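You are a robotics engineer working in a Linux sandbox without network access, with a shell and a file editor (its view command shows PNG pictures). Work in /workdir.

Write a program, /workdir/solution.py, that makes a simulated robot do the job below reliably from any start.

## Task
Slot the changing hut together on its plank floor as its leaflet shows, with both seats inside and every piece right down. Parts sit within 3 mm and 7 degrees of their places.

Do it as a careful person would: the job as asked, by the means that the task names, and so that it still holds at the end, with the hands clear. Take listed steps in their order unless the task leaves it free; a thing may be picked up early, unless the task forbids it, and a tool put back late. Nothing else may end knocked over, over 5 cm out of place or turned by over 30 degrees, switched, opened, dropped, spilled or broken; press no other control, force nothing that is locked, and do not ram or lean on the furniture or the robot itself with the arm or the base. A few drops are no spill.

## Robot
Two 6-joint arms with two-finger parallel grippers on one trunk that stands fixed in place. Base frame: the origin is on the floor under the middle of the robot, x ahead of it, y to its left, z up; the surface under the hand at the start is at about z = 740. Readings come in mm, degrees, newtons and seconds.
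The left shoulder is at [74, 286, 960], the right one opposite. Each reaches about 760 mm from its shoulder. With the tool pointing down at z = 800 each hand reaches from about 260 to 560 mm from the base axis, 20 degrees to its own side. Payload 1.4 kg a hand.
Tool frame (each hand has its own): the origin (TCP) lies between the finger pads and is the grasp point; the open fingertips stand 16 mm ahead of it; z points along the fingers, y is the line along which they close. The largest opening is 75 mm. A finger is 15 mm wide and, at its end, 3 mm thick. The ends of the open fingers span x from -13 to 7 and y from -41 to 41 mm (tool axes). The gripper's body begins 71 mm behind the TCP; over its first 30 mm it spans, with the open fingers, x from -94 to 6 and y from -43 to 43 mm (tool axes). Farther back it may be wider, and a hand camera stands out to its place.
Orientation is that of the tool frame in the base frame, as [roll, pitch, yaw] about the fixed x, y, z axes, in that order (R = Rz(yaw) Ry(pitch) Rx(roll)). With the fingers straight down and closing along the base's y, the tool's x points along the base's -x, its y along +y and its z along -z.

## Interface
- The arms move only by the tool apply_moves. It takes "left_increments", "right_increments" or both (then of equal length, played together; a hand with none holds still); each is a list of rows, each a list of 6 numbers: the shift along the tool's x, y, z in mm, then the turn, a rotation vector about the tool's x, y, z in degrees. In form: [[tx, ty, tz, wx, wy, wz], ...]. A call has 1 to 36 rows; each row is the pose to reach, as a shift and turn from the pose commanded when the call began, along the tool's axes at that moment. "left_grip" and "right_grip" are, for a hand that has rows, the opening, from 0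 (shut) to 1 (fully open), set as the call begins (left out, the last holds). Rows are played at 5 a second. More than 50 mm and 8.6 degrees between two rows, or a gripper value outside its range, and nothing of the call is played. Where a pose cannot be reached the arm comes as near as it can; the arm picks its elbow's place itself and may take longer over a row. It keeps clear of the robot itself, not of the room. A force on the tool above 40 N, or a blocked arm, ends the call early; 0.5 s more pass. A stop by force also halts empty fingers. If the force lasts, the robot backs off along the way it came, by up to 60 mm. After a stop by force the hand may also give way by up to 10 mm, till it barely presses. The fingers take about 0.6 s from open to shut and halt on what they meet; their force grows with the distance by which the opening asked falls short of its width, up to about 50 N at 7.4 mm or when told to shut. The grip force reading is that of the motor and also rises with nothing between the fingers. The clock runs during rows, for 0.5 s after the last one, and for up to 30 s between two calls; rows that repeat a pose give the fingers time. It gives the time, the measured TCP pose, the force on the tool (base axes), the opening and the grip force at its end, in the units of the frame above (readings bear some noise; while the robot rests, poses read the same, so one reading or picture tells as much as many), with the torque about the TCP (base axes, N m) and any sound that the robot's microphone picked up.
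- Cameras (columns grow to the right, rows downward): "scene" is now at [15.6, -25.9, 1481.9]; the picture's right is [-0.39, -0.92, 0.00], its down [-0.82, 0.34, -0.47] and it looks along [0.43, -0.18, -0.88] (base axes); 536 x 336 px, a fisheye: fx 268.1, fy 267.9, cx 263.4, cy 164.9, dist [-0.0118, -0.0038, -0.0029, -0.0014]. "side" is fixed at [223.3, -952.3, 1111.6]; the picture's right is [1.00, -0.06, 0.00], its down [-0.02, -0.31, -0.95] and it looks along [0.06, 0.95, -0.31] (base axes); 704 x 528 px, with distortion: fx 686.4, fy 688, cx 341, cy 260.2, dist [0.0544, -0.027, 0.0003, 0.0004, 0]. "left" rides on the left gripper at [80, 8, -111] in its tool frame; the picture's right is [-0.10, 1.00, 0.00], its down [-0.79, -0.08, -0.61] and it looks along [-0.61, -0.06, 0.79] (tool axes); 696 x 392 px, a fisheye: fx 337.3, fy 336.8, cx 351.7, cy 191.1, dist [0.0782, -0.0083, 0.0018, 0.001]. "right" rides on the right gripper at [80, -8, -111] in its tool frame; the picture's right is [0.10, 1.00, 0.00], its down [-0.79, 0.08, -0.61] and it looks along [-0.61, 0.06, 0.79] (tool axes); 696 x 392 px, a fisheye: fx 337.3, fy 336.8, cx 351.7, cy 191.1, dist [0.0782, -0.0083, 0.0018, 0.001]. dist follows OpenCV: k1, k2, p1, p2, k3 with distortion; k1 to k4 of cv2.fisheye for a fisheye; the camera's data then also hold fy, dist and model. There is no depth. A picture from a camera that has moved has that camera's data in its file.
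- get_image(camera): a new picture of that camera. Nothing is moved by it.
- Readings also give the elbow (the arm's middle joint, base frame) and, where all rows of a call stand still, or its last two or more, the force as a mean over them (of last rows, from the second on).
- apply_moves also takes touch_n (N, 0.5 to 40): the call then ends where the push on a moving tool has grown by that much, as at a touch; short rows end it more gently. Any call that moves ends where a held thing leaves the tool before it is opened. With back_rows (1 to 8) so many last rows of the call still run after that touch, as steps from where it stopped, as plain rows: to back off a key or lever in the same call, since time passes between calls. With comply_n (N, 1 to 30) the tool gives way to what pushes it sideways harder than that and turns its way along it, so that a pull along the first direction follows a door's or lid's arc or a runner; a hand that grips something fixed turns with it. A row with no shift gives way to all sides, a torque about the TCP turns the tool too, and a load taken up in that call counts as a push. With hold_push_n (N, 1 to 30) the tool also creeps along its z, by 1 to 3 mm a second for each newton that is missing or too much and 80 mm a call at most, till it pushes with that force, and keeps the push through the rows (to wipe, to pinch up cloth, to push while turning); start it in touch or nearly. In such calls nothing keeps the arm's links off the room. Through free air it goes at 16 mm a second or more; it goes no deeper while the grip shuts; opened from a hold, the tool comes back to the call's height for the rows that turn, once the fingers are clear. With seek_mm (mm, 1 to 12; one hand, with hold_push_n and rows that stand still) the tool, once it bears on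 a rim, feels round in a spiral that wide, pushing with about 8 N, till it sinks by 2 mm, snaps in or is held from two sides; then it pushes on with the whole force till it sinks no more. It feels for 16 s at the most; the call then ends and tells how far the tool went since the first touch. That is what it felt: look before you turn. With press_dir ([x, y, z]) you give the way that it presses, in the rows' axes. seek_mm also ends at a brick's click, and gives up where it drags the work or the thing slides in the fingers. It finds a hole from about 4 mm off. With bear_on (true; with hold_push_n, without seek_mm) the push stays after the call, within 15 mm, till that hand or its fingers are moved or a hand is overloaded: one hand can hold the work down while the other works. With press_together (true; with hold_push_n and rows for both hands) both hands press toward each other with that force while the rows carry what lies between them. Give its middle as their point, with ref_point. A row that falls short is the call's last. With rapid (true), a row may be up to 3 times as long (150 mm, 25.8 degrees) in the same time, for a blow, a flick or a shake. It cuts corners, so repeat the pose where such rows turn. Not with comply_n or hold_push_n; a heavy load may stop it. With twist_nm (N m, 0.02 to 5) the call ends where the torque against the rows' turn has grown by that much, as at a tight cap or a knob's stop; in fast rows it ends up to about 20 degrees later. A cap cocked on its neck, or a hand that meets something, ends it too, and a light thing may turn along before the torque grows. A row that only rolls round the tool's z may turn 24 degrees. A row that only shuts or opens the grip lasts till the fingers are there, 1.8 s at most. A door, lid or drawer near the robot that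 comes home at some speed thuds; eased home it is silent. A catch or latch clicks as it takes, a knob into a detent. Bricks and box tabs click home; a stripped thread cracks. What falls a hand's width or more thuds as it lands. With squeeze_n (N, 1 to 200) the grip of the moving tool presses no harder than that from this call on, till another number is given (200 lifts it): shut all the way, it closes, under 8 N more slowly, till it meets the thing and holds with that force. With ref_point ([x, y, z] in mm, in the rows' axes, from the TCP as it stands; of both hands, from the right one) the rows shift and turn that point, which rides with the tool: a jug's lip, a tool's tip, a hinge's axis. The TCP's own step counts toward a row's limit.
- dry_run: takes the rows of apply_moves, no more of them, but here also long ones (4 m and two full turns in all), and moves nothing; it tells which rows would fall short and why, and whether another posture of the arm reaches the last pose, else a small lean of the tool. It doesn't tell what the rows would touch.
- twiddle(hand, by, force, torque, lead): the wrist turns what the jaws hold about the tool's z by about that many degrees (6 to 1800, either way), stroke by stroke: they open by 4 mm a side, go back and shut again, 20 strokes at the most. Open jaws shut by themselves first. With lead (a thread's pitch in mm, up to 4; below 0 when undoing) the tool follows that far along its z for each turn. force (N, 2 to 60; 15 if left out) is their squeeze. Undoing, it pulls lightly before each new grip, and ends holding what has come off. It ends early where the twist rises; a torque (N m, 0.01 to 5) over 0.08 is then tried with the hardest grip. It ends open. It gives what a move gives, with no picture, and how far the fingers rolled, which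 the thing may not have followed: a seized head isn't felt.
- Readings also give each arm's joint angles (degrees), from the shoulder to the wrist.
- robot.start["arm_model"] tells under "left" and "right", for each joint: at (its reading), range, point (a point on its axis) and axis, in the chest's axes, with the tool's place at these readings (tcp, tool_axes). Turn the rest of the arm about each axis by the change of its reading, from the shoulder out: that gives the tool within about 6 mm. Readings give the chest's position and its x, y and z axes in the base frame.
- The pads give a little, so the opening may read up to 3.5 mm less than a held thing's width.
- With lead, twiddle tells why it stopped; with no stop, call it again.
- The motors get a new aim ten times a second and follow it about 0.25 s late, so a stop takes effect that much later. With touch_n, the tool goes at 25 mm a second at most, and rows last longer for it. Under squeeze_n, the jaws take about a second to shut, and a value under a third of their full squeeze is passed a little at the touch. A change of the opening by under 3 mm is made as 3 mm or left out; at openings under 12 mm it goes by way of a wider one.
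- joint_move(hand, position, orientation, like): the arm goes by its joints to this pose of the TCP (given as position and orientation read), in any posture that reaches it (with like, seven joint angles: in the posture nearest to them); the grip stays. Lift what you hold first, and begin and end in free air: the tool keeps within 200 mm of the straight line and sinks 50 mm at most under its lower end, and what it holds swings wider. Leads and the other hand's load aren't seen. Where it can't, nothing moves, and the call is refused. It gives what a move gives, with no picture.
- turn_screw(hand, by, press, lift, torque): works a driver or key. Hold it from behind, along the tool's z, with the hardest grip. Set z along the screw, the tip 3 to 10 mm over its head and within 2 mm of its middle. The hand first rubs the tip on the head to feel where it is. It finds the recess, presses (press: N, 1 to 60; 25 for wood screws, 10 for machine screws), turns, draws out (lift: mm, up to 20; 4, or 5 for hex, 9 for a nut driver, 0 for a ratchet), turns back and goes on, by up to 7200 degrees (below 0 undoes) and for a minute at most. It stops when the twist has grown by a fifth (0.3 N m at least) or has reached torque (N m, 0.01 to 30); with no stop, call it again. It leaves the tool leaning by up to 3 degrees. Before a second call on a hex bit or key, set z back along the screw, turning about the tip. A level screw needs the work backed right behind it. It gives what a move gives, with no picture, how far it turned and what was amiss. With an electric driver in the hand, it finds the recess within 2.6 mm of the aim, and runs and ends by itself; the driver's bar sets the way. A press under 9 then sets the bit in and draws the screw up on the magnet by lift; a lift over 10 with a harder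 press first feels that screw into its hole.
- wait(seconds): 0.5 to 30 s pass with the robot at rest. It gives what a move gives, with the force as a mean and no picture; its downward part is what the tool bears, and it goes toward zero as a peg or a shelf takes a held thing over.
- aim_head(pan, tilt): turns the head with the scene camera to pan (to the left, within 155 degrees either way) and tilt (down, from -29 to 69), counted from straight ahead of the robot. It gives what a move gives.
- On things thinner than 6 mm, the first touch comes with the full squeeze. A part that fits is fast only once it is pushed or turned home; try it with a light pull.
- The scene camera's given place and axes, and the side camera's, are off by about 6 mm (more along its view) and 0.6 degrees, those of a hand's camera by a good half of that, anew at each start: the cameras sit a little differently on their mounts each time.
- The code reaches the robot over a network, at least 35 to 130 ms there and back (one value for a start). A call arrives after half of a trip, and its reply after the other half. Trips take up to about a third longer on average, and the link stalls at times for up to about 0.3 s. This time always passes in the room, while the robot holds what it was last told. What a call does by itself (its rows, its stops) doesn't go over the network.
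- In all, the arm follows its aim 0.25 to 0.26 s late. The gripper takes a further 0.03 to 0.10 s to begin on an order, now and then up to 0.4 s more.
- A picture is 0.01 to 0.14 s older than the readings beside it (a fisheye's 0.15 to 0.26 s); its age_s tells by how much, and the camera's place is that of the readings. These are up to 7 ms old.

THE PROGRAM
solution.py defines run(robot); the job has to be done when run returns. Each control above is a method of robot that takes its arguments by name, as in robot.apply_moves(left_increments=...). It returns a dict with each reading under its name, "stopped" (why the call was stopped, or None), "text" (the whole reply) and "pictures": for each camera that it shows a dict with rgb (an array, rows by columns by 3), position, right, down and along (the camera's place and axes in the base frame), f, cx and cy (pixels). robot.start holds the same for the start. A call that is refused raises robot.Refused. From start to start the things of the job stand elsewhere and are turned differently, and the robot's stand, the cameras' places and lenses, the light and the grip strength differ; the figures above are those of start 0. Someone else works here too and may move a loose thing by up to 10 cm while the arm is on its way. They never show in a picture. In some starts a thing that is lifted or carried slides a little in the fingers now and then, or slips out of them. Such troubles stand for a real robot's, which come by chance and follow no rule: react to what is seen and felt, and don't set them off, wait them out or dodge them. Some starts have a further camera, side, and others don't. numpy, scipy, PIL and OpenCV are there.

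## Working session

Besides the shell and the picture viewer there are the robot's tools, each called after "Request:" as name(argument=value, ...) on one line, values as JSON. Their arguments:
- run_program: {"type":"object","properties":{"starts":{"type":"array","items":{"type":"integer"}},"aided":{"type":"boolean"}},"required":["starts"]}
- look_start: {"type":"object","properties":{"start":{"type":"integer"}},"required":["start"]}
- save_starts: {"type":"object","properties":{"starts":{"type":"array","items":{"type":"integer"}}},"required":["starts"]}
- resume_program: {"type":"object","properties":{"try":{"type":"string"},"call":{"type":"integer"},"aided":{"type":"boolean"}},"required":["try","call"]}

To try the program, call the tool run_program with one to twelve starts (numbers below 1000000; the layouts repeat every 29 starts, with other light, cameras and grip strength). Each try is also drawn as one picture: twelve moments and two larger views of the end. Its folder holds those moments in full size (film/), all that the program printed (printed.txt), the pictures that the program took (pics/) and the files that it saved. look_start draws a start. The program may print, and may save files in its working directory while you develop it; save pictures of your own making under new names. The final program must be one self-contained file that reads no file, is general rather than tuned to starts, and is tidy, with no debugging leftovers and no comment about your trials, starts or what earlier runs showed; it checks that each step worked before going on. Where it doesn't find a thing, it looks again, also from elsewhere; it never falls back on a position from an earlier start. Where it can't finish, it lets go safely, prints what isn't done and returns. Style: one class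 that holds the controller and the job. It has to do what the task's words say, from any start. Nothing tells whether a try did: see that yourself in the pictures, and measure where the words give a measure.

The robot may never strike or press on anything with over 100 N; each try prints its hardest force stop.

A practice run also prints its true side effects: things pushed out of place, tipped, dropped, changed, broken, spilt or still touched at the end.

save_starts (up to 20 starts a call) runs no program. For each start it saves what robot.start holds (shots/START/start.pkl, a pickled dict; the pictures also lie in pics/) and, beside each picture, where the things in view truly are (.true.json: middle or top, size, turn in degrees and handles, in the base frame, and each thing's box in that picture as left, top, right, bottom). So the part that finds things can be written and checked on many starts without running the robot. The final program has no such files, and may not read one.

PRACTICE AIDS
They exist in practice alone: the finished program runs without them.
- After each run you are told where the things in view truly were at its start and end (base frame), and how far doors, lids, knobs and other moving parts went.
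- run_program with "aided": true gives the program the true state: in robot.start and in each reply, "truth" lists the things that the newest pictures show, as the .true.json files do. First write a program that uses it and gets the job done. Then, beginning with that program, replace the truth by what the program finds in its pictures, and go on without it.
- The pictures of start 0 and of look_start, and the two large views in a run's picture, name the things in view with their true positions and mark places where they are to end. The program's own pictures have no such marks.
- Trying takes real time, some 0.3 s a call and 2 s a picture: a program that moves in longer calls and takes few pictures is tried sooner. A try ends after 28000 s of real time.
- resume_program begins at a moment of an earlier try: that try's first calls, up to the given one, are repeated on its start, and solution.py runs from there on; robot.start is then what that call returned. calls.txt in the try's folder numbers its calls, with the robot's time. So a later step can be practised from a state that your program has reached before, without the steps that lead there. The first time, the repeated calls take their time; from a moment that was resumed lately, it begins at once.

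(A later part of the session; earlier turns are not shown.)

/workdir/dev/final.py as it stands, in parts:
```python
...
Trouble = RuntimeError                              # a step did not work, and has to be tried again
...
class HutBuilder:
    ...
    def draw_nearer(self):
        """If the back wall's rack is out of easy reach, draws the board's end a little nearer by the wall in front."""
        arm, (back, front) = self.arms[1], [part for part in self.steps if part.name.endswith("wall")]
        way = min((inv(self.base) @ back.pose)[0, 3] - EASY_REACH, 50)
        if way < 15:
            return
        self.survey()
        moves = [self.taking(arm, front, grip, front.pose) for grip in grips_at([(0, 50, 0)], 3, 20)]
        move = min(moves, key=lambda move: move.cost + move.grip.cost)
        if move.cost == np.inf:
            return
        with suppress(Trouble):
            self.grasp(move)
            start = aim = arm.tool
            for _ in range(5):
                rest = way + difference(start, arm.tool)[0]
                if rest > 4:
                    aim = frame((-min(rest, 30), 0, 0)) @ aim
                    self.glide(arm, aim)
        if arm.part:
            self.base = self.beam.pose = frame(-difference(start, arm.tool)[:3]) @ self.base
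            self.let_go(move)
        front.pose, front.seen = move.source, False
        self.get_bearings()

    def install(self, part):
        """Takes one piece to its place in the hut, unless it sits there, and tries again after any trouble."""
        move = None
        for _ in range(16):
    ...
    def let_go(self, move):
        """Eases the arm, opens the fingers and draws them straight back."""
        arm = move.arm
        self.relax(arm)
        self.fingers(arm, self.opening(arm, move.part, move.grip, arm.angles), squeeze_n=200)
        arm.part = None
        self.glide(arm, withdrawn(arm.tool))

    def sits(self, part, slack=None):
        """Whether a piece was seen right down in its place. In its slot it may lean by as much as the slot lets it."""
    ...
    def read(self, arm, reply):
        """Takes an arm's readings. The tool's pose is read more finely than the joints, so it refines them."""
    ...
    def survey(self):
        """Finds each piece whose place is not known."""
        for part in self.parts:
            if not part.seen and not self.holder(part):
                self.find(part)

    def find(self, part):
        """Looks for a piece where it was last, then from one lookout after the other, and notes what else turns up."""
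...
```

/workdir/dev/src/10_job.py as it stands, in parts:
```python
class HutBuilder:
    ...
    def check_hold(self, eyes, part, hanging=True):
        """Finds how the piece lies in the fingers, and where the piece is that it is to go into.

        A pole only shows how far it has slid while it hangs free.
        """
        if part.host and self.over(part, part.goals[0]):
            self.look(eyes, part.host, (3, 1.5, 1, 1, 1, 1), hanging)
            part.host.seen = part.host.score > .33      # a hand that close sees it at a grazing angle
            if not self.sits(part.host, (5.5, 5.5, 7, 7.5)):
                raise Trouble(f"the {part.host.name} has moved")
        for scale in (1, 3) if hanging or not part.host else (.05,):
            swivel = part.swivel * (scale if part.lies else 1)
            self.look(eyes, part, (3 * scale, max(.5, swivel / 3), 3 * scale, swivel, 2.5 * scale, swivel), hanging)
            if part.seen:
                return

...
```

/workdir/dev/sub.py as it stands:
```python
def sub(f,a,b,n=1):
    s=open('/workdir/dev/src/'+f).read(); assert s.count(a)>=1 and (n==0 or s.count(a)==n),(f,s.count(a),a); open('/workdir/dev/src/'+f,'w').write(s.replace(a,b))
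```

```bash
cd /workdir; cat dev/src/20_vision.py dev/src/25_seeing.py dev/src/90_run.py
```

```text
    # ------------------------------------------------------------ pictures

    def lens_of(self, camera, picture):
        """A camera's optics, with four rays for each pixel."""
        if camera not in self.lenses:
            height, width = picture["rgb"].shape[:2]
            lens = Record(poly=np.r_[np.asarray(picture["dist"])[3::-1], 1], size=(width, height),
                          focal=np.r_[picture["f"], picture["fy"]], centre=np.r_[picture["cx"], picture["cy"]])
            row, column = np.mgrid[:2 * height, :2 * width]
            pixels = np.stack([column / 2 - .25 + (row % 2 - .5) / 4, row / 2 - .25 - (column % 2 - .5) / 4], -1)
            rays = unproject(lens, pixels).astype("f4")
            lens.ray_x, lens.ray_y = rays[..., 0].copy(), rays[..., 1].copy()
            self.lenses[camera] = lens
        return self.lenses[camera]

    @staticmethod
    def tones(rgb, blur):
        """Brightness and two colour contrasts on a log scale, which light and shade shift but don't stretch."""
        logs = np.log(cv2.GaussianBlur(rgb.astype("f4"), (0, 0), blur) + 25)
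        return logs @ np.array([[.33, 1, .5], [.33, -1, .5], [.33, 0, -1]], "f4")

    @staticmethod
    def slopes(tones):
        return np.stack([cv2.Sobel(tones, -1, 1, 0) / 8, cv2.Sobel(tones, -1, 0, 1) / 8], -1)

    def view_of(self, camera, picture):
        reading = np.eye(4)
        axes = np.array([picture["right"], picture["down"], picture["along"]]).T
        reading[:3, :3], reading[:3, 3] = Rotation.from_matrix(axes).as_matrix(), picture["position"]
        return Record(camera=camera, lens=self.lens_of(camera, picture), rgb=picture["rgb"], reading=reading,
                      tones=self.tones(picture["rgb"], .6), pose=None)

    @staticmethod
    def render(lens, camera_pose, things):
        """Draws (shape, pose) pairs. Gives the picture and, for each ray, 1 / depth and the thing it meets."""
        nearness = np.zeros(lens.ray_x.shape, "f4")
        label = np.zeros(lens.ray_x.shape, "i2")
        colours, owners = [TABLE], [-1]
        to_camera = inv(camera_pose)
        for index, (mesh, pose) in enumerate(things):
            seen = to_camera @ pose
            rims, normals = apply(seen, mesh.rims), mesh.normals @ seen[:3, :3].T
            offsets = (normals * rims[mesh.starts[:-1]]).sum(1)
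            pixels = 2 * project(lens, rims)
            low, high = (f.reduceat(pixels, mesh.starts[:-1]) for f in (np.minimum, np.maximum))
            margin = 3 + (high - low).max(1, keepdims=True) ** 2 / 8000
            low, high = (np.clip(v, 0, 2 * np.array(lens.size)).astype(int) for v in (low - margin, high + margin))
            ahead = np.maximum.reduceat(rims[:, 2], mesh.starts[:-1]) > 5
            upness = mesh.normals @ pose[2, :3]
            shaded = mesh.colours * np.interp(upness, (-1, 0, 1), (.4, .55, 1))[:, None]
            for i in np.flatnonzero((offsets < -1e-3) & ahead & (high > low).all(1)):
                window = np.s_[low[i, 1]:high[i, 1], low[i, 0]:high[i, 0]]
                x, y = lens.ray_x[window], lens.ray_y[window]
                corners = rims[mesh.starts[i]:mesh.starts[i + 1]:4].tolist()
                a, b, c = (normals[i] / offsets[i]).tolist()
                near = a * x + b * y + c
                hit = near > (0 if mesh.opening[i] else nearness[window])
                for (px, py, pz), (qx, qy, qz) in zip(corners, corners[1:] + corners[:1]):
                    hit &= (py * qz - pz * qy) * x + (pz * qx - px * qz) * y <= py * qx - px * qy
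                np.copyto(nearness[window], 0 if mesh.opening[i] else near, where=hit)
                np.copyto(label[window], len(colours), where=hit)
                colours.append(shaded[i])
                owners.append(index)
        image = cv2.resize(np.array(colours).astype("u1")[label], lens.size, interpolation=cv2.INTER_AREA)
        return image, nearness, np.array(owners, "i1")[label]

    @staticmethod
    def profiles(tones, pixels, normals, reach):
        """The change of the tones across edges, from -reach to reach pixels."""
        steps = np.arange(-reach - .5, reach + 1)[None, :, None] * normals[:, None] + pixels[:, None]
        along = normals[:, None, ::-1] * (1, -1)
        lines = sum(cv2.remap(tones, (steps + shift * along).astype("f4"), None, cv2.INTER_LINEAR,
                              borderMode=cv2.BORDER_REPLICATE) for shift in (-1, 0, 1))
        return np.diff(lines, axis=1) / 3

    def edges(self, view, bodies):
        """Points on the drawn edges of the bodies that have a weight, each with the profile it should show."""
        image, nearness, owner = self.render(view.lens, view.pose, [(b.shape, b.pose) for b in bodies])
        tones = self.tones(image, 1.0)
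        slopes = self.slopes(tones)
        xx, xy, yy = (cv2.GaussianBlur((slopes[..., i] * slopes[..., j]).sum(2), (0, 0), 1.0)
                      for i, j in ((0, 0), (0, 1), (1, 1)))
        strength = np.sqrt((slopes ** 2).sum((2, 3)))
        straight = np.hypot(xx - yy, 2 * xy) > .6 * (xx + yy)
        height, width = strength.shape
        cells = (strength * straight)[:height // 4 * 4, :width // 4 * 4].reshape(height // 4, 4, -1, 4)
        cells = cells.swapaxes(1, 2).reshape(height // 4, -1, 16)
        row, column = np.nonzero(cells.max(2) > .02)
        best = cells[row, column].argmax(1)
        row, column = 4 * row + best // 4, 4 * column + best % 4
        keep = (row > 4) & (row < height - 5) & (column > 4) & (column < width - 5)
        row, column = row[keep], column[keep]
        angle = np.arctan2(2 * xy[row, column], (xx - yy)[row, column]) / 2
        normals = np.stack([np.cos(angle), np.sin(angle)], 1)
        dx, dy = np.rint(normals).astype(int).T
        keep = strength[row, column] >= np.maximum(strength[row + dy, column + dx], strength[row - dy, column - dx])
        rows, columns = (np.stack([2 * v[:, None] + offset.ravel() for v, offset in
                                   zip((row, column), np.mgrid[-2:4, -2:4])]))
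        near, owners = nearness[rows, columns], owner[rows, columns]
        body = owners[np.arange(len(row)), near.argmax(1)]
        weights = np.array([b.weight for b in bodies] + [0])
        masks = np.array([b.masks for b in bodies] + [False])
        masked = cv2.dilate(masks[owner[::2, ::2]].astype("u1"), np.ones((11, 11)))[row, column]
        keep &= (weights[body] > 0) & ((masked == 0) | masks[body])
        close = near > .97 * near.max(1, keepdims=True)
        keep &= ~(close & masks[owners] & (weights[owners] == 0)).any(1)        # where a finger meets its piece
        own = close & (owners == body[:, None])
        depth = own.sum(1) / ((near * own).sum(1) + 1e-9)
        pixels, normals, body = np.stack([column, row], 1)[keep].astype(float), normals[keep], body[keep]
        found = Record(body=body, pixels=pixels, normals=normals, weight=weights[body], image=image,
                       points=apply(view.pose, unproject(view.lens, pixels) * depth[keep, None]), expected=None)
        if len(body):
            found.expected = self.profiles(tones, pixels, normals, 3)
            found.slope = np.einsum("nij,nj->ni", slopes[row, column][keep], normals)
        return found

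    def matches(self, view, pixels, normals, expected, reach):
        """For each edge and each shift across it: how well its profile fits there, and the exact shift."""
        windows = np.lib.stride_tricks.sliding_window_view(self.profiles(view.tones, pixels, normals, reach + 4), 7, 1)
        expected = expected * np.hanning(11)[2:-2, None]
        size = norm(expected, axis=(1, 2))[:, None] + 1e-9
        overlap = np.einsum("nsck,nkc->ns", windows, expected) / size
        likeness = overlap / np.sqrt(np.einsum("nsck,nsck->ns", windows, windows) + (.35 * size) ** 2 + .02 ** 2)
        before, peak, after = overlap[:, :-2], overlap[:, 1:-1], overlap[:, 2:]
        quality = np.where((peak >= before) & (peak > after), np.clip(likeness[:, 1:-1], 0, 1) ** 3, 0)
        fraction = np.clip((after - before) / (2 * np.maximum(2 * peak - before - after, 1e-6)), -.5, .5)
        return quality, np.arange(-reach, reach + 1) + fraction

    @staticmethod
    def align(quality, places, rates, weight, state):
        """The change of the unknowns that lays the edges on their matches, heeding ever nearer matches only."""
        change = np.zeros(len(state))
        for width in np.geomspace(.35 * quality.shape[1], .8, 10):
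            belief = quality * np.exp(-.5 * ((places - (rates @ change)[:, None]) / width) ** 2)
            total = belief.sum(1)
            trust = weight * total / (total + .08) * belief.max(1) ** .3 / max(width, 1) ** 2
            information = rates.T @ (rates * trust[:, None]) + np.eye(len(state))
            change = np.linalg.solve(information, rates.T @ (trust * (belief * places).sum(1) / (total + 1e-9)) - state)
        misses = places - (rates @ change)[:, None]
        return change, information, (quality * np.exp(-.5 * (misses / 1.2) ** 2)).max(1)

    @staticmethod
    def motion(view, found, bodies, unknowns):
        """How the edge points move in the picture with each unknown, in pixels for each of its sigmas."""
        to_camera = inv(view.pose)
        seen = apply(to_camera, found.points)
        flow = np.stack([project(view.lens, seen + step) - project(view.lens, seen - step)
                         for step in np.eye(3) / 2], -1) @ to_camera[:3, :3]
        columns = []
        for unknown in unknowns:
            moves = [any(b is m for m in unknown.moves) for b in bodies]
            sign = np.array(moves, float)[found.body] - any(view is m for m in unknown.moves)
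            arm = found.points - unknown.pose[:3, 3]
            axes = unknown.pose[:3, :3].T
            shifts = np.concatenate([np.tile(axes, (len(arm), 1, 1)), np.radians(np.cross(axes, arm[:, None]))], 1)
            columns.append(sign[:, None, None] * (flow @ shifts.swapaxes(1, 2)) @ unknown.spread)
        return np.concatenate(columns, 2)

    def search(self, view, found, motion, state):
        """Tries a grid of larger steps along the least certain directions, refines the best ones, and picks one."""
        odds = found.weight * np.minimum(norm(found.slope, axis=1), .1) ** 2
        chosen = np.random.default_rng(0).choice(len(odds), min(len(odds), 400), False, odds / odds.sum())
        motion, pixels, normals = motion[chosen], found.pixels[chosen], found.normals[chosen]
        _, gains, directions = np.linalg.svd(motion.reshape(-1, motion.shape[2]) / np.sqrt(len(motion)), False)
        gains, directions = gains[:4], directions[:4]
        cell = 2.
        while np.prod(2 * np.floor(3 * gains / cell) + 1) > 9000:
            cell *= 1.1
        counts = np.floor(3 * gains / cell).astype(int)
        grid = np.stack(np.meshgrid(*[np.arange(-n, n + 1) * cell / (g + 1e-9) for n, g in zip(counts, gains)],
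                                    indexing="ij"), -1).reshape(-1, len(gains))
        grid = grid[norm(grid, axis=1) <= 3.3]
        steps = grid @ directions
        slopes = self.slopes(self.tones(view.rgb, .9))
        slopes /= np.sqrt((slopes ** 2).sum((2, 3), keepdims=True) + .03 ** 2)
        field = cv2.GaussianBlur(slopes.reshape(*slopes.shape[:2], 6), (0, 0), cell / 3)
        wanted = (found.slope[chosen, :, None] * normals[:, None]).reshape(-1, 6).astype("f4")
        wanted /= np.sqrt((wanted ** 2).sum(1, keepdims=True) + .03 ** 2)
        spots = np.rint(pixels + np.einsum("nij,hj->hni", motion, steps, optimize=True)).astype(int)
        spots = np.clip(spots, 0, np.array(view.lens.size) - 1)
        scores = np.einsum("hnc,nc->h", field[spots[..., 1], spots[..., 0]], wanted)
        scores *= 1 - .02 * ((steps + state) ** 2).sum(1)
        rates, weight = np.einsum("ni,nij->nj", normals, motion), found.weight[chosen]
        results = []
        while len(results) < 14 and scores.max() > -np.inf:
            best = scores.argmax()
            scores[norm((grid - grid[best]) * gains, axis=1) < 1.5 * cell] = -np.inf
            step = steps[best]
            for reach in (int(cell) + 3, 3):
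                matched = self.matches(view, pixels + motion @ step, normals, found.expected[chosen], reach)
                change, _, support = self.align(*matched, rates, weight, state + step)
                step = step + change
            results.append((support.mean() * (1 - .01 * ((step + state) ** 2).sum()), step))
        return max(results, key=lambda result: result[0])[1]

    def fit(self, views, unknowns, wide=False, passes=(6, 3)):
        """Moves cameras and bodies, within the unknowns' spreads, till the drawing lies on the pictures.

        views are (view, bodies) pairs. Each body is left with the share of its edges that were found (score),
        each unknown with what it has moved (step) and the spread that remains (left).
        """
        ends = np.cumsum([u.spread.shape[1] for u in unknowns])
        state = np.zeros(ends[-1])
        information = np.eye(len(state))

        def advance(change):
            state[:] += change
            for unknown, part in zip(unknowns, np.split(change, ends[:-1])):
                shift = nudged(unknown.pose, unknown.spread @ part) @ inv(unknown.pose)
                for thing in [unknown] + unknown.moves:
                    thing.pose = shift @ thing.pose

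        for view, bodies in views[:wide]:
            found = self.edges(view, bodies)
            if len(found.body) > 5:
                advance(self.search(view, found, self.motion(view, found, bodies, unknowns), state))
        for reach in passes:
            sets = [(view, bodies, self.edges(view, bodies)) for view, bodies in views]
            for view, bodies, found in sets:
                view.drawing = found.image
                for body in bodies:
                    body.score, body.count = 0, 0
            sets = [s for s in sets if len(s[2].body)]
            if not sets:
                break
            rates = np.vstack([np.einsum("ni,nij->nj", f.normals, self.motion(v, f, b, unknowns)) for v, b, f in sets])
            matched = [self.matches(v, f.pixels, f.normals, f.expected, reach) for v, _, f in sets]
            weight = np.concatenate([f.weight for _, _, f in sets])
            change, information, support = self.align(*map(np.vstack, zip(*matched)), rates, weight, state)
            advance(change)
            good = support > .08
            names = np.concatenate([np.array([id(b) for b in bodies])[f.body] for _, bodies, f in sets])
            for body in (b for _, bodies, _ in sets for b in bodies):
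                body.count = int((names == id(body)).sum())
                body.score = good[names == id(body)].sum() / max(body.count, 1)
        covariance = inv(information)
        for unknown, part in zip(unknowns, np.split(np.arange(len(state)), ends[:-1])):
            unknown.step = unknown.spread @ state[part]
            unknown.left = unknown.spread @ np.linalg.cholesky(covariance[np.ix_(part, part)])

    @staticmethod
    def unknown(pose, spread, *moves):
        """A shift and turn along the axes of pose, of these cameras and bodies, with its sigmas."""
        spread = np.asarray(spread, float)
        return Record(pose=pose, spread=np.diag(spread) if spread.ndim == 1 else spread, moves=list(moves))

    # -------------------------------------------------------------- seeing

    def picture(self, camera):
        return self.view_of(camera, self.robot.get_image(camera=camera)["pictures"][camera])

    def find_board(self):
        """Finds the work board in the head's picture. The robot's own beam shows how the camera truly sits."""
        for pan, tilt, turn in (0, 69, 6), (-15, 62, 12), (15, 62, 18):
            self.robot.aim_head(pan=pan, tilt=tilt)
            self.anchor()
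            view = self.picture("scene")
            results = []
            for yaw, x, y in product((0, -turn, turn), (360, 440, 520), (-120, -30, 60)):
                view.pose = view.reading
                board, floor = (body(thing.shape, flat(x, y, 762, yaw), 1) for thing in (self.board, self.floor))
                beam = body(self.beam.shape, SAME, 0, True)
                scene = [(view, [board, floor, beam])]
                self.fit(scene, [self.unknown(board.pose, (20, 20, 2, .2, .2, 1.5), board, floor)], True, (5, 3))
                beam.weight = .5
                self.fit(scene, [self.unknown(board.pose, (15, 15, 1, .1, .1, 1), board, floor),
                                 self.unknown(view.pose, (5, 5, 7, .5, .5, .5), view)], False, (8, 4, 3))
                results.append((self.share([board, floor]), board.pose))
            score, pose = max(results, key=lambda result: result[0])
            if score > .45:
                self.base = self.beam.pose = inv(pose)
                for arm in self.arms:
                    arm.doubt = arm.doubt + np.diag(np.square([0] * 18 + [7] * 3 + [.5] * 3 + [0] * 6))
                    self.update(arm)
                return
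        raise Trouble("the work board is not to be seen")

    @staticmethod
    def share(bodies):
        """The share of these bodies' edges that the last fit has found."""
        return sum(b.score * b.count for b in bodies) / max(sum(b.count for b in bodies), 1)

    def find_camera(self, arm):
        """Finds how a hand's camera sits, from the open fingers in its picture."""
        view = self.picture(arm.name)
        view.pose = arm.mount
        hand = self.hand(SAME, arm.gap)
        for finger in hand[:2]:
            finger.weight = 1
        self.fit([(view, hand)], [self.unknown(SAME, (3, 3, 3, .05, .05, .05), view)], True, (6, 3))
        if min(finger.score for finger in hand[:2]) > .55:
            arm.mount, arm.mounted = view.pose, True

    def look(self, arms, part=None, spread=None, improve=True):
        """Takes a picture with each of these hands, and finds where the hands and, within spread, the piece truly are.

        Gives the views. A piece that is not recognised keeps its pose and no longer counts as seen.
        """
        views = [self.picture(arm.name) for arm in arms]
        hands = {arm.name: self.hand(arm.tool, arm.gap) for arm in self.arms}
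        parts = [p for p in self.parts if p.pose is not None]
        bodies = [self.board, self.beam] + parts + [b for hand in hands.values() for b in hand]
        floor = self.floor.pose

        def weigh(scenery, chosen):
            self.board.weight = scenery
            for p in parts:
                p.masks = p is part or not p.seen or self.holder(p) is not None
                p.weight = chosen * (p is part) if p.masks else scenery * (.01 if p.loose else p.trust)

        places, scores = [], []
        for arm, view in zip(arms, views):
            weigh(1, 0)
            places.append(self.find_hand(arm, view, bodies, hands[arm.name]))
            scores.append([p.score if places[-1].found and p.count > 50 else -1 for p in parts])
        for p, score in zip(parts, np.max(scores, 0)):
            if (p.loose or p is self.floor) and 0 <= score < .3:
                p.seen = False
        if part:
            named = {arm.name: place for arm, place in zip(arms, places)}
            self.find_piece(part, spread, [(view, bodies) for view in views], named, weigh)
        for arm, view, place in zip(arms, views, places):
            view.found = place.found
            if part and part.seen and arm.part is part:
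                arm.hold = inv(place.pose) @ part.pose
            if place.found or part and part.seen:
                self.learn(arm, place.pose, improve and place.found)
            self.update(arm)
        self.carry_along(floor)
        self.lost = any(place.lost for place in places)
        return views

    def choose(self, arms, part, poses, spread):
        """Looks for a piece at each of these poses. It keeps the first fit unless another is clearly better."""
        holder, fits = self.holder(part), []
        for part.pose in poses:
            if holder:
                holder.hold = inv(holder.tool) @ part.pose
            self.look(arms, part, spread, not fits)
            fits.append((part.score - .04 * bool(fits), part.pose, part.seen))
        _, part.pose, part.seen = max(fits, key=lambda fit: fit[0])
        if holder:
            holder.hold = inv(holder.tool) @ part.pose

    def find_hand(self, arm, view, bodies, hand):
        """Moves a hand, with its camera and its piece, till the scene lies on its picture. The floor may have slid."""
        view.pose = arm.tool @ arm.mount
        moves, hut = [view] + hand + [arm.part] * bool(arm.part), self.with_riders(self.floor)
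        things, firm = moves + hut, [b for b in bodies if b.weight >= 1]
        before = [thing.pose for thing in things]
        own = np.kron(np.eye(2), arm.tool[:3, :3])
        spread = np.linalg.cholesky(own.T @ self.spread(arm) @ own)
        best = Record(pose=arm.tool, left=spread, moves=moves, found=False, worth=.55, poses=before)
        lost = True
        for scale, slide in (1, .3), (2.5, .3), (1.5, 4):
            place = self.unknown(arm.tool, scale * spread, *moves)
            floor = self.unknown(self.floor.pose, (slide, slide, 0, 0, 0, slide / 4), *hut)
            self.fit([(view, bodies)], [place, floor], True, (6, 3) if norm(spread[:3]) < 5 else (8, 4, 3))
            vars(place).update(found=True, worth=self.share(firm) - .02 * (scale + slide - 1.3),
                               poses=[thing.pose for thing in things])
            lost = lost and place.worth < .42
            if place.worth > best.worth and sum(b.count for b in firm) > 60:
                best = place
            for thing, pose in zip(things, before):
                thing.pose = pose
            if best is place and all(b.score > .6 for b in firm if b.count > 40):
                break
        for thing, pose in zip(things, best.poses):
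            thing.pose = pose
        best.lost = lost and sum(b.count for b in firm) > 120
        return best

    def find_piece(self, part, spread, scenes, places, weigh):
        """Moves a piece till it lies on the pictures: at first alone, then together with the hands."""
        moves, holder = self.with_riders(part), self.holder(part)
        before = [thing.pose for thing in moves]
        spread = np.multiply(spread, (self.facing(part, [view.pose for view, _ in scenes]) ** 2, 1) * 3)
        for scenery in 0, 1:
            weigh(scenery, 1)
            shift = self.unknown(places[holder.name].pose if holder else part.pose, spread, *moves)
            hands = [self.unknown(p.pose, p.left * (1 + 3 * scenery * p.found), *p.moves) for p in places.values()]
            self.fit(scenes, [shift] + hands, not scenery, (4, 3) if scenery else (7,))
            for place, moved in zip(places.values(), hands):
                place.pose = moved.pose
        part.seen = bool(part.score > .5 and part.count > 12)
        for thing, pose in zip(moves * (not part.seen), before):
            thing.pose = pose

    @staticmethod
    def facing(part, cameras):
        """How well the cameras show how a piece lies in its own plane, from 0 for a plate seen edge-on to 1."""
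        sights = apply(inv(part.pose), [camera[:3, 3] for camera in cameras]) - part.skin.mean(0)
        return min(max(abs(sight[1]) / norm(sight) for sight in sights) / .3, 1) if np.ptp(part.skin[:, 1]) < 4 else 1

    def faced(self, part, arms):
        return self.facing(part, [arm.tool @ arm.mount for arm in arms]) == 1

    def on_floor(self, pose):
        return (np.abs(inv(self.floor.pose) @ pose)[:2, 3] < (95, 110)).all()

    def with_riders(self, part):
        """A piece and, if it is the plank floor, all that stands in it."""
        standing = [p for p in self.steps if part is self.floor and not p.loose and not self.holder(p)]
        return [part] + [p for p in standing if self.on_floor(p.pose)]

    def carry_along(self, before):
        """Moves the places on the plank floor as the floor has moved, and those on a piece as that piece has."""
        after, self.floor.pose = self.floor.pose, before
        shift = after @ inv(before)
        for part in self.steps:
            for place in filter(self.on_floor, part.goals + sum(part.stops, [])):
                place[:] = shift @ place
                if part.host and not part.host.loose:
                    place[:3, 3] = apply(part.host.pose, (0, 0, 48.5))
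        self.floor.pose = after

    def patches(self, view, colour):
        """The pixels whose hue is nearer to this colour than to any other of the scene."""
        palette = np.array([colour] + [c for c in PALETTE if c != colour], float)
        shades = self.tones((palette[:, None, None] * np.array([1, .7, .45])[:, None, None]).reshape(-1, 1, 3), .01)
        grey = np.abs(view.drawing - np.array(GREY)).max(2) < 3
        cast = np.median(view.tones[grey], 0) - self.tones(np.array([[GREY]]), 1)[0, 0] if grey.sum() > 500 else 0
        hues = (view.tones - cast)[..., 1:]
        nearest = np.argmin([((hues - shade) ** 2).sum(2) for shade in shades[:, 0, 1:]], 0)
        return cv2.morphologyEx((nearest < 3).astype("u1"), cv2.MORPH_OPEN, np.ones((2, 2)))

    def ground(self, x, y):
        tops = [top for x0, x1, y0, y1, _, top, _ in GROUND if x0 < x < x1 and y0 < y < y1]
        return 0 if self.on_floor(flat(x, y, 0)) else max(tops)

    def spot(self, part, arm, view):
        """Looks for a loose piece among the patches of its colour, trying each way that it may lie."""
        mask = self.patches(view, part.colour)
        others = [self.board, self.beam] + [p for p in self.parts if p.seen]
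        others = [body(b.shape, b.pose) for b in others] + self.hand(arm.tool, arm.gap)
        twins = [(p.shape, p.pose) for p in self.parts if p.colour == part.colour and p.seen]
        known = cv2.dilate((self.render(view.lens, view.pose, twins)[2][::2, ::2] >= 0).astype("u1"), np.ones((15, 15)))
        count, labels, stats, _ = cv2.connectedComponentsWithStats(cv2.dilate(mask * (1 - known), np.ones((7, 7))))
        painted_on = part.shape.rims[np.repeat((part.shape.colours == part.colour).all(1), np.diff(part.shape.starts))]
        best, most = None, .3
        for label in 1 + np.argsort(-stats[1:, cv2.CC_STAT_AREA])[:8]:
            patch = (labels == label) & (mask > 0)
            if patch.sum() < 60:
                continue
            rays = unproject(view.lens, np.argwhere(patch)[:, ::-1]) @ view.pose[:3, :3].T
            for lie in part.lies:
                level = apply(lie, painted_on).mean(0)
                points = view.pose[:3, 3] + rays * (level[2] - 18 - view.pose[2, 3]) / rays[:, 2:]
                x, y, _ = points.mean(0)
                if not (-300 < x < 200 and -480 < y < 480):
                    continue
                long = np.linalg.eigh(np.cov(points[:, :2].T))[1][:, 1]
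                pose = flat(x, y, self.ground(x, y), np.degrees(np.arctan2(long[1], long[0])))
                guess = body(part.shape, pose @ frame(-level * (1, 1, 0)) @ lie, 1)
                size = np.ptp(part.skin[:, 0])
                for spread in (size / 7, size / 7, 2, .1, .1, 6), (2, 2, 2, .5, .5, 2):
                    shift = self.unknown(guess.pose @ inv(lie), spread, guess)
                    self.fit([(view, others + [guess])], [shift], True, (5, 3))
                drawn = self.patches(Record(tones=self.tones(view.drawing, .6), drawing=view.drawing), part.colour)
                drawn = (drawn > known) & (cv2.dilate(patch.astype("u1"), np.ones((41, 41))) > 0)
                worth = guess.score * (guess.count > 20) * (drawn & patch).sum() / (drawn | patch).sum()
                if worth > most:
                    best, most = guess.pose, worth
        if best is not None:
            part.pose, part.seen, part.loose = best, True, True

    def survey(self):
        """Finds each piece whose place is not known."""
        for part in self.parts:
            if not part.seen and not self.holder(part):
                self.find(part)

    def find(self, part):
        """Looks for a piece where it was last, then from one lookout after the other, and notes what else turns up."""
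        left, right = self.arms
        spots = [(right, -110, -200), (right, -150, -360), (right, -140, -60), (right, -20, -330), (left, -120, 120),
                 (right, 40, -120), (left, 0, 260), (right, -170, -250), (right, -100, -420)]
        spots = [(arm, np.array([x, y, -16])) for arm, x, y in spots] * bool(part.lies)
        if part.pose is not None:
            middle = apply(part.pose, part.skin.mean(0))
            spots = [(arm, middle) for arm in (self.arms if middle[1] > 0 else (right, left))] + spots
        rounds = ([0, 30, -30, 60, -60], 1), ([70, -70, 50, -50, 15, -15], 3)
        for (yaws, scale), (arm, point) in product(rounds, spots):
            spread = np.multiply(scale, (.4, .4, .4, 2, 2, 3) if part.host and scale == 1 else (3, 3, 2, 2, 2, 3))
            if part is self.floor:
                spread = 30, 30, .1, .1, .1, 6
            postures = self.lookouts(arm, point, yaws, (-10, 5, 20, 35), 220 if part.host else 290)
            angles = next((angles for angles in postures if part.pose is None
                           or self.facing(part, [self.posture(arm, angles).tool @ arm.mount]) == 1), None)
            if angles is None or arm.part:
                continue
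            self.fingers(arm, 75)
            self.travel(arm, angles)
            view, = self.look([arm], None if part.pose is None else part, spread)
            for missing in self.steps:
                if view.found and missing.lies and not missing.seen and not self.holder(missing):
                    self.spot(missing, arm, view)
            if part.seen:
                return
        raise Trouble(f"the {part.name} is not to be seen")

def run(robot):
    HutBuilder(robot).build()
```

```bash
cd /workdir; python3 - <<'E'
import sys
sys.path.insert(0,'dev')
from sub import sub
sub('10_job.py','''            self.let_go(move)
        self.survey()
        if not self.sits(flag):
            raise Trouble("it stays turned")
''','''            self.let_go(move)
        self.find(flag.host)
        flag.pose = flag.goals[0].copy()
        self.survey()
        if not self.sits(flag):
            raise Trouble("it stays turned")
''')
E
cat dev/build.sh; cat dev/mockall.sh; dev/build.sh dev; wc -l solution.py dev/final.py; nproc; time dev/mockall.sh 3 9
```

```text
#!/bin/sh
# build.sh [dev]: concatenates the sources
cd /workdir
cat dev/src/*.py > dev/final.py
if [ "$1" = dev ]; then cat dev/final.py dev/trace.py $2 > solution.py; elif [ "$1" = final ]; then cp dev/final.py solution.py; fi
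#!/bin/sh
# mockall.sh N...: mock runs, two at a time
cd /workdir
echo "$@" | tr ' ' '\n' | xargs -P2 -I{} sh -c 'timeout 900 python3 dev/mock.py {} > /tmp/mock_{}.out 2>&1'
for n in "$@"; do echo "$n: $(grep -v 'free release' /tmp/mock_$n.out | tail -4 | tr '\n' ' ' | cut -c1-330) hits $(grep -c HIT /tmp/mock/$n/trace.txt)"; done
  1898 solution.py
  1795 dev/final.py
  3693 total
2
3:   File "<string>", line 690, in put   File "<string>", line 723, in check_hold   File "<string>", line 820, in sits TypeError: can't multiply sequence by non-int of type 'numpy.bool'  hits 4
9:   File "<string>", line 690, in put   File "<string>", line 723, in check_hold   File "<string>", line 820, in sits TypeError: can't multiply sequence by non-int of type 'numpy.bool'  hits 4
real	5m15.568s
user	9m43.219s
sys	0m1.692s
```

```bash
cd /workdir; python3 - <<'E'
import sys
sys.path.insert(0,'dev')
from sub import sub
sub('10_job.py','''            part.host.seen = part.host.score > .33      # a hand that close sees it at a grazing angle
''','''            part.host.seen = bool(part.host.score > .33)    # a hand that close sees it at a grazing angle
''')
E
grep -n "\.seen\b" dev/src/*.py | grep -v "arm.seen" ; dev/build.sh dev; time dev/mockall.sh 3 9
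```

```text
dev/src/10_job.py:75:        front.pose, front.seen = move.source, False
dev/src/10_job.py:129:                    arm.part, part.seen = None, False
dev/src/10_job.py:139:                part.seen = False
dev/src/10_job.py:152:        return part.seen or not part.lies and part.score > .15 or part.count <= 12 and part.troubles
dev/src/10_job.py:155:        if self.lost or not self.floor.seen:
dev/src/10_job.py:178:            part.seen = False
dev/src/10_job.py:198:        move.part.pose, move.part.seen = move.goal.copy(), False
dev/src/10_job.py:211:        flag.seen = flag.host.seen = False
dev/src/10_job.py:297:            part.seen = part.seen and self.faced(part, eyes)
dev/src/10_job.py:300:                flag.seen = False       # its turn only shows from above
dev/src/10_job.py:312:            part.host.seen = bool(part.host.score > .33)    # a hand that close sees it at a grazing angle
dev/src/10_job.py:318:            if part.seen:
dev/src/10_job.py:410:        for goal in part.goals * part.seen:
dev/src/25_seeing.py:62:                p.masks = p is part or not p.seen or self.holder(p) is not None
dev/src/25_seeing.py:72:                p.seen = False
dev/src/25_seeing.py:78:            if part and part.seen and arm.part is part:
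dev/src/25_seeing.py:80:            if place.found or part and part.seen:
dev/src/25_seeing.py:94:            fits.append((part.score - .04 * bool(fits), part.pose, part.seen))
dev/src/25_seeing.py:95:        _, part.pose, part.seen = max(fits, key=lambda fit: fit[0])
dev/src/25_seeing.py:139:        part.seen = bool(part.score > .5 and part.count > 12)
dev/src/25_seeing.py:140:        for thing, pose in zip(moves * (not part.seen), before):
dev/src/25_seeing.py:188:        others = [self.board, self.beam] + [p for p in self.parts if p.seen]
dev/src/25_seeing.py:190:        twins = [(p.shape, p.pose) for p in self.parts if p.colour == part.colour and p.seen]
dev/src/25_seeing.py:219:            part.pose, part.seen, part.loose = best, True, True
dev/src/25_seeing.py:224:            if not part.seen and not self.holder(part):
dev/src/25_seeing.py:250:                if view.found and missing.lies and not missing.seen and not self.holder(missing):
dev/src/25_seeing.py:252:            if part.seen:
3: The hut is built. ['3'] sim 752 real 321 pics 116 []  hits 4
9: The hut is built. ['9'] sim 826 real 283 pics 125 []  hits 4
real	5m21.727s
user	9m57.439s
sys	0m1.841s
```

```bash
cd /workdir; python3 - <<'E'
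import sys
sys.path.insert(0,'dev')
from sub import sub
sub('10_job.py','''        for goal in part.goals * part.seen:
''','''        for goal in part.goals if part.seen else ():
''')
E
grep HIT /tmp/mock/3/trace.txt /tmp/mock/9/trace.txt | cut -c1-200; dev/build.sh dev; python3 -c "import ast;ast.parse(open('solution.py').read())"; awk 'length>120' dev/final.py | wc -l; rm -rf dev/src_v11; cp -r dev/src dev/src_v11; cat dev/trace.py
```

```text
/tmp/mock/3/trace.txt:[  637| 281]   mock: HIT right -2.7 [ -19.4 -240.9   28.5] None
/tmp/mock/3/trace.txt:[  637| 281]   mock: HIT right -5.8 [ -19.7 -236.7   24.3] None
/tmp/mock/3/trace.txt:[  637| 281]   mock: HIT right -8.6 [ -19.9 -233.5   20.5] None
/tmp/mock/3/trace.txt:[  637| 281]   mock: HIT right -9.6 [ -20.1 -233.8   19.3] None
/tmp/mock/9/trace.txt:[  572| 210]   mock: HIT right -2.2 [-116.6  175.4   -6.2] None
/tmp/mock/9/trace.txt:[  678| 242]   mock: HIT right -2.9 [ -18.7 -247.1   27.4] None
/tmp/mock/9/trace.txt:[  678| 242]   mock: HIT right -6.5 [ -18.8 -246.2   22.3] None
/tmp/mock/9/trace.txt:[  678| 242]   mock: HIT right -8.3 [ -18.9 -246.1   19.8] None
0

# ---- development tracing
import time as _time, pickle as _pickle, copy as _copy, traceback as _tb
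np.set_printoptions(precision=1, suppress=True, linewidth=200, floatmode="fixed")
_T = Record(f=None, log=[], t=0, t0=_time.time(), truth=None, pics=[], depth=0)
def _say(*a):
    print(f"[{_T.t:5.0f}|{_time.time()-_T.t0:4.0f}]", *a, file=_T.f, flush=True)
class _Robot:
    def __init__(s, r): s.r = r; s.start = r.start; s.Refused = r.Refused; s.n = 0
    def __getattr__(s, name):
        def call(**k):
            r = getattr(s.r, name)(**k); s.n += 1
            _T.t = r.get("time", _T.t)
            if r.get("truth"): _T.truth = r["truth"]
            if name == "get_image":
                p = r["pictures"][k["camera"]]
                _T.pics.append(({a: b for a, b in p.items() if a != "rgb"}, cv2.imencode(".png", p["rgb"])[1] if not hasattr(s.r, "mock") else cv2.imencode(".jpg", p["rgb"])[1]))
            else:
                _T.last = r
                _T.log.append(dict(kind="call", n=s.n, name=name, args=k, r={a: b for a, b in r.items() if a not in ("pictures", "truth", "text")}))
                if r.get("stopped") or "out of reach" in r["text"] or "sound" in r["text"]:
                    _say("  !!", s.n, r.get("stopped"), [x for x in r["text"].split("\n") if "reach" in x or "sound" in x])
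            return r
        return call
_AK = ("angles", "aim", "gap", "errors", "doubt", "rest_error", "seen", "mount", "hold", "tool")
def _state(b):
    return dict(base=b.base, parts=[(p.pose, p.loose, p.seen, [g.copy() for g in p.goals]) for p in b.parts],
                arms=[dict({k: getattr(a, k) for k in _AK}, part=[i for i, p in enumerate(b.parts) if p is a.part]) for a in b.arms])
def _wrap(name, after=None, before=None):
    f = getattr(HutBuilder, name)
    def g(self, *a, **k):
        x = before(self, *a, **k) if before else None
        r = f(self, *a, **k)
        if after: after(self, r, x, *a, **k)
        return r
    setattr(HutBuilder, name, g)
def _ang(T):
    yaw, p, r = Rotation.from_matrix(T[:3, :3] @ np.diag([-1, 1, -1])).as_euler("ZYX", degrees=True)
    return f"{T[:3,3]} y{yaw:.0f} p{-p:.0f} r{r:.0f}"
def _b_look(b, arms, part=None, spread=None, improve=True):
    _T.log.append(dict(kind="look", n=b.robot.n, pic=len(_T.pics), state=_state(b), arms=[a.name for a in arms], spread=spread, improve=improve,
                       part=[i for i, p in enumerate(b.parts) if p is part]))
    _T.scores = []
    return [a.tool for a in arms], part and part.pose, [a.hold for a in arms], len(_T.log) - 1
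def _a_look(b, views, x, arms, part=None, spread=None, improve=True):
    s = f"  look#{x[3]} c{b.robot.n} " + " ".join(f"{a.name[0]}{'' if v.found else '?'} {sc} {six(inv(t) @ a.tool)}" for a, v, t, sc in zip(arms, views, x[0], _T.scores))
    if part:
        s += f" | {part.score:.2f}/{part.count}"
        held = [(a, h) for a, h in zip(arms, x[2]) if a.part is part]
        s += f" inhand {six(held[0][0].hold @ inv(held[0][1]))}" if held else f" moved {six(inv(x[1]) @ part.pose)}"
        if getattr(_T, "move", None): s += f" togoal {six(inv(_T.move.goal) @ part.pose)}"
    _say(s)
_wrap("look", _a_look, _b_look)
_wrap("find_hand", lambda b, r, x, *a: _T.scores.append(f"{b.board.score:.2f}/{b.board.count},{b.floor.score:.2f}/{b.floor.count}" + (f",R{b.parts[-2].score:.2f}/{b.parts[-2].count}" if b.parts[-2].weight >= 1 else "")))
def _a_plan(b, m, x, part):
    _T.move = m
    _say(f"PLAN c{b.robot.n} {part.name} {m.arm.name} final={any(m.goal is g for g in part.goals)} cost {m.grip.cost:.1f} w{m.grip.width} from {_ang(part.pose @ m.grip.pose)} to {_ang(m.goal @ m.grip.pose)} ({_time.time()-x:.1f}s)")
_wrap("plan", _a_plan, lambda *a: _time.time())
_wrap("way_to_watch", lambda b, r, x, m: _say("  vantage", r and _ang(b.posture(b.other(m.arm), r[-1]).tool), f"({_time.time()-x:.1f}s)"), lambda *a: _time.time())
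_wrap("route", lambda b, r, x, arm, q, *o: o or _say(f"  route {arm.name} ->", _ang(b.posture(arm, q).tool), r and f"top {max(b.posture(arm, a).tool[2,3] for a in r):.0f}", f"({_time.time()-x:.1f}s)"), lambda *a: _time.time())
def _a_move(tag):
    def f(b, r, x, arm, *a, **k):
        s = f"    {tag} c{b.robot.n} e{arm.angles[2]:.0f} off {difference(b.posture(arm, arm.aim).tool, arm.tool)[:3]} F {np.array(_T.last[arm.name + '_wrist_force'])}"
        if arm.part: s += f" togoal {six(inv(_T.move.goal) @ arm.part.pose)}"
        _say(s)
    return f
_wrap("shake", _a_move("shake"))
_wrap("glide", _a_move("glide"))
_wrap("fingers", lambda b, r, x, arm, gap, **k: gap == 0 and _say(f"  shut c{b.robot.n} gap {arm.gap}"))
_wrap("find_board", lambda b, r, x: _say("floor", six(inv(b.base))))
_wrap("find_camera", lambda b, r, x, arm: _say("mount", arm.name, arm.mounted, arm.mount[:3, 3]))
_wrap("spot", lambda b, r, x, part, arm, view: _say("  spot", part.name, part.seen and six(part.pose)))
_wrap("put", None, lambda b, m, *a: setattr(_T, "move", m))
_wrap("find", None, lambda b, part: _say("FIND", part.name))
_wrap("opening", lambda b, r, x, *a: _say("    opening", r))
def _dev_build(b):
    install = b.install
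    def go(part):
        t = _T.t
        if b.sits(part) or hasattr(part, 'hopeless'): return
        try: install(part); _say("DONE", part.name, round(_T.t - t), "floor", six(b.floor.pose))
        except Trouble as e:
            _say("FAILED", part.name); print("FAILED", part.name)
            part.hopeless = True
            if any(a.part for a in b.arms): raise
    b.install = go
    b.build()
_print, _last = print, [None]
def print(*a, **k):
    if k or str(a) != _last[0]: _print(*a, **k)
    if not k and str(a[0]).startswith("The ") and ": " in a[0]: _say("TROUBLE", a[0])
    if not k: _last[0] = str(a)
def run(robot):
    _T.f = open("trace.txt", "w")
    b = HutBuilder(_Robot(robot))
    try:
        (globals().get("dev_run") or _dev_build)(b)
    finally:
        import resource; _say("END rss", resource.getrusage(resource.RUSAGE_SELF).ru_maxrss // 1024)
        _pickle.dump(dict(log=_T.log, pics=_T.pics, start={k: v for k, v in robot.start.items()}, end=_state(b)), open("log.pkl", "wb"))
_wrap("grasp", None, lambda b, m: (setattr(_T, "move", m), hasattr(m, "goal") or (setattr(m, "goal", m.source), _say("PULL", _ang(m.source @ m.grip.pose)))))
_wrap("get_bearings", None, lambda b: _say("BEARINGS"))
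_wrap("centre", None, lambda b, *a: _say("  centre"))
```

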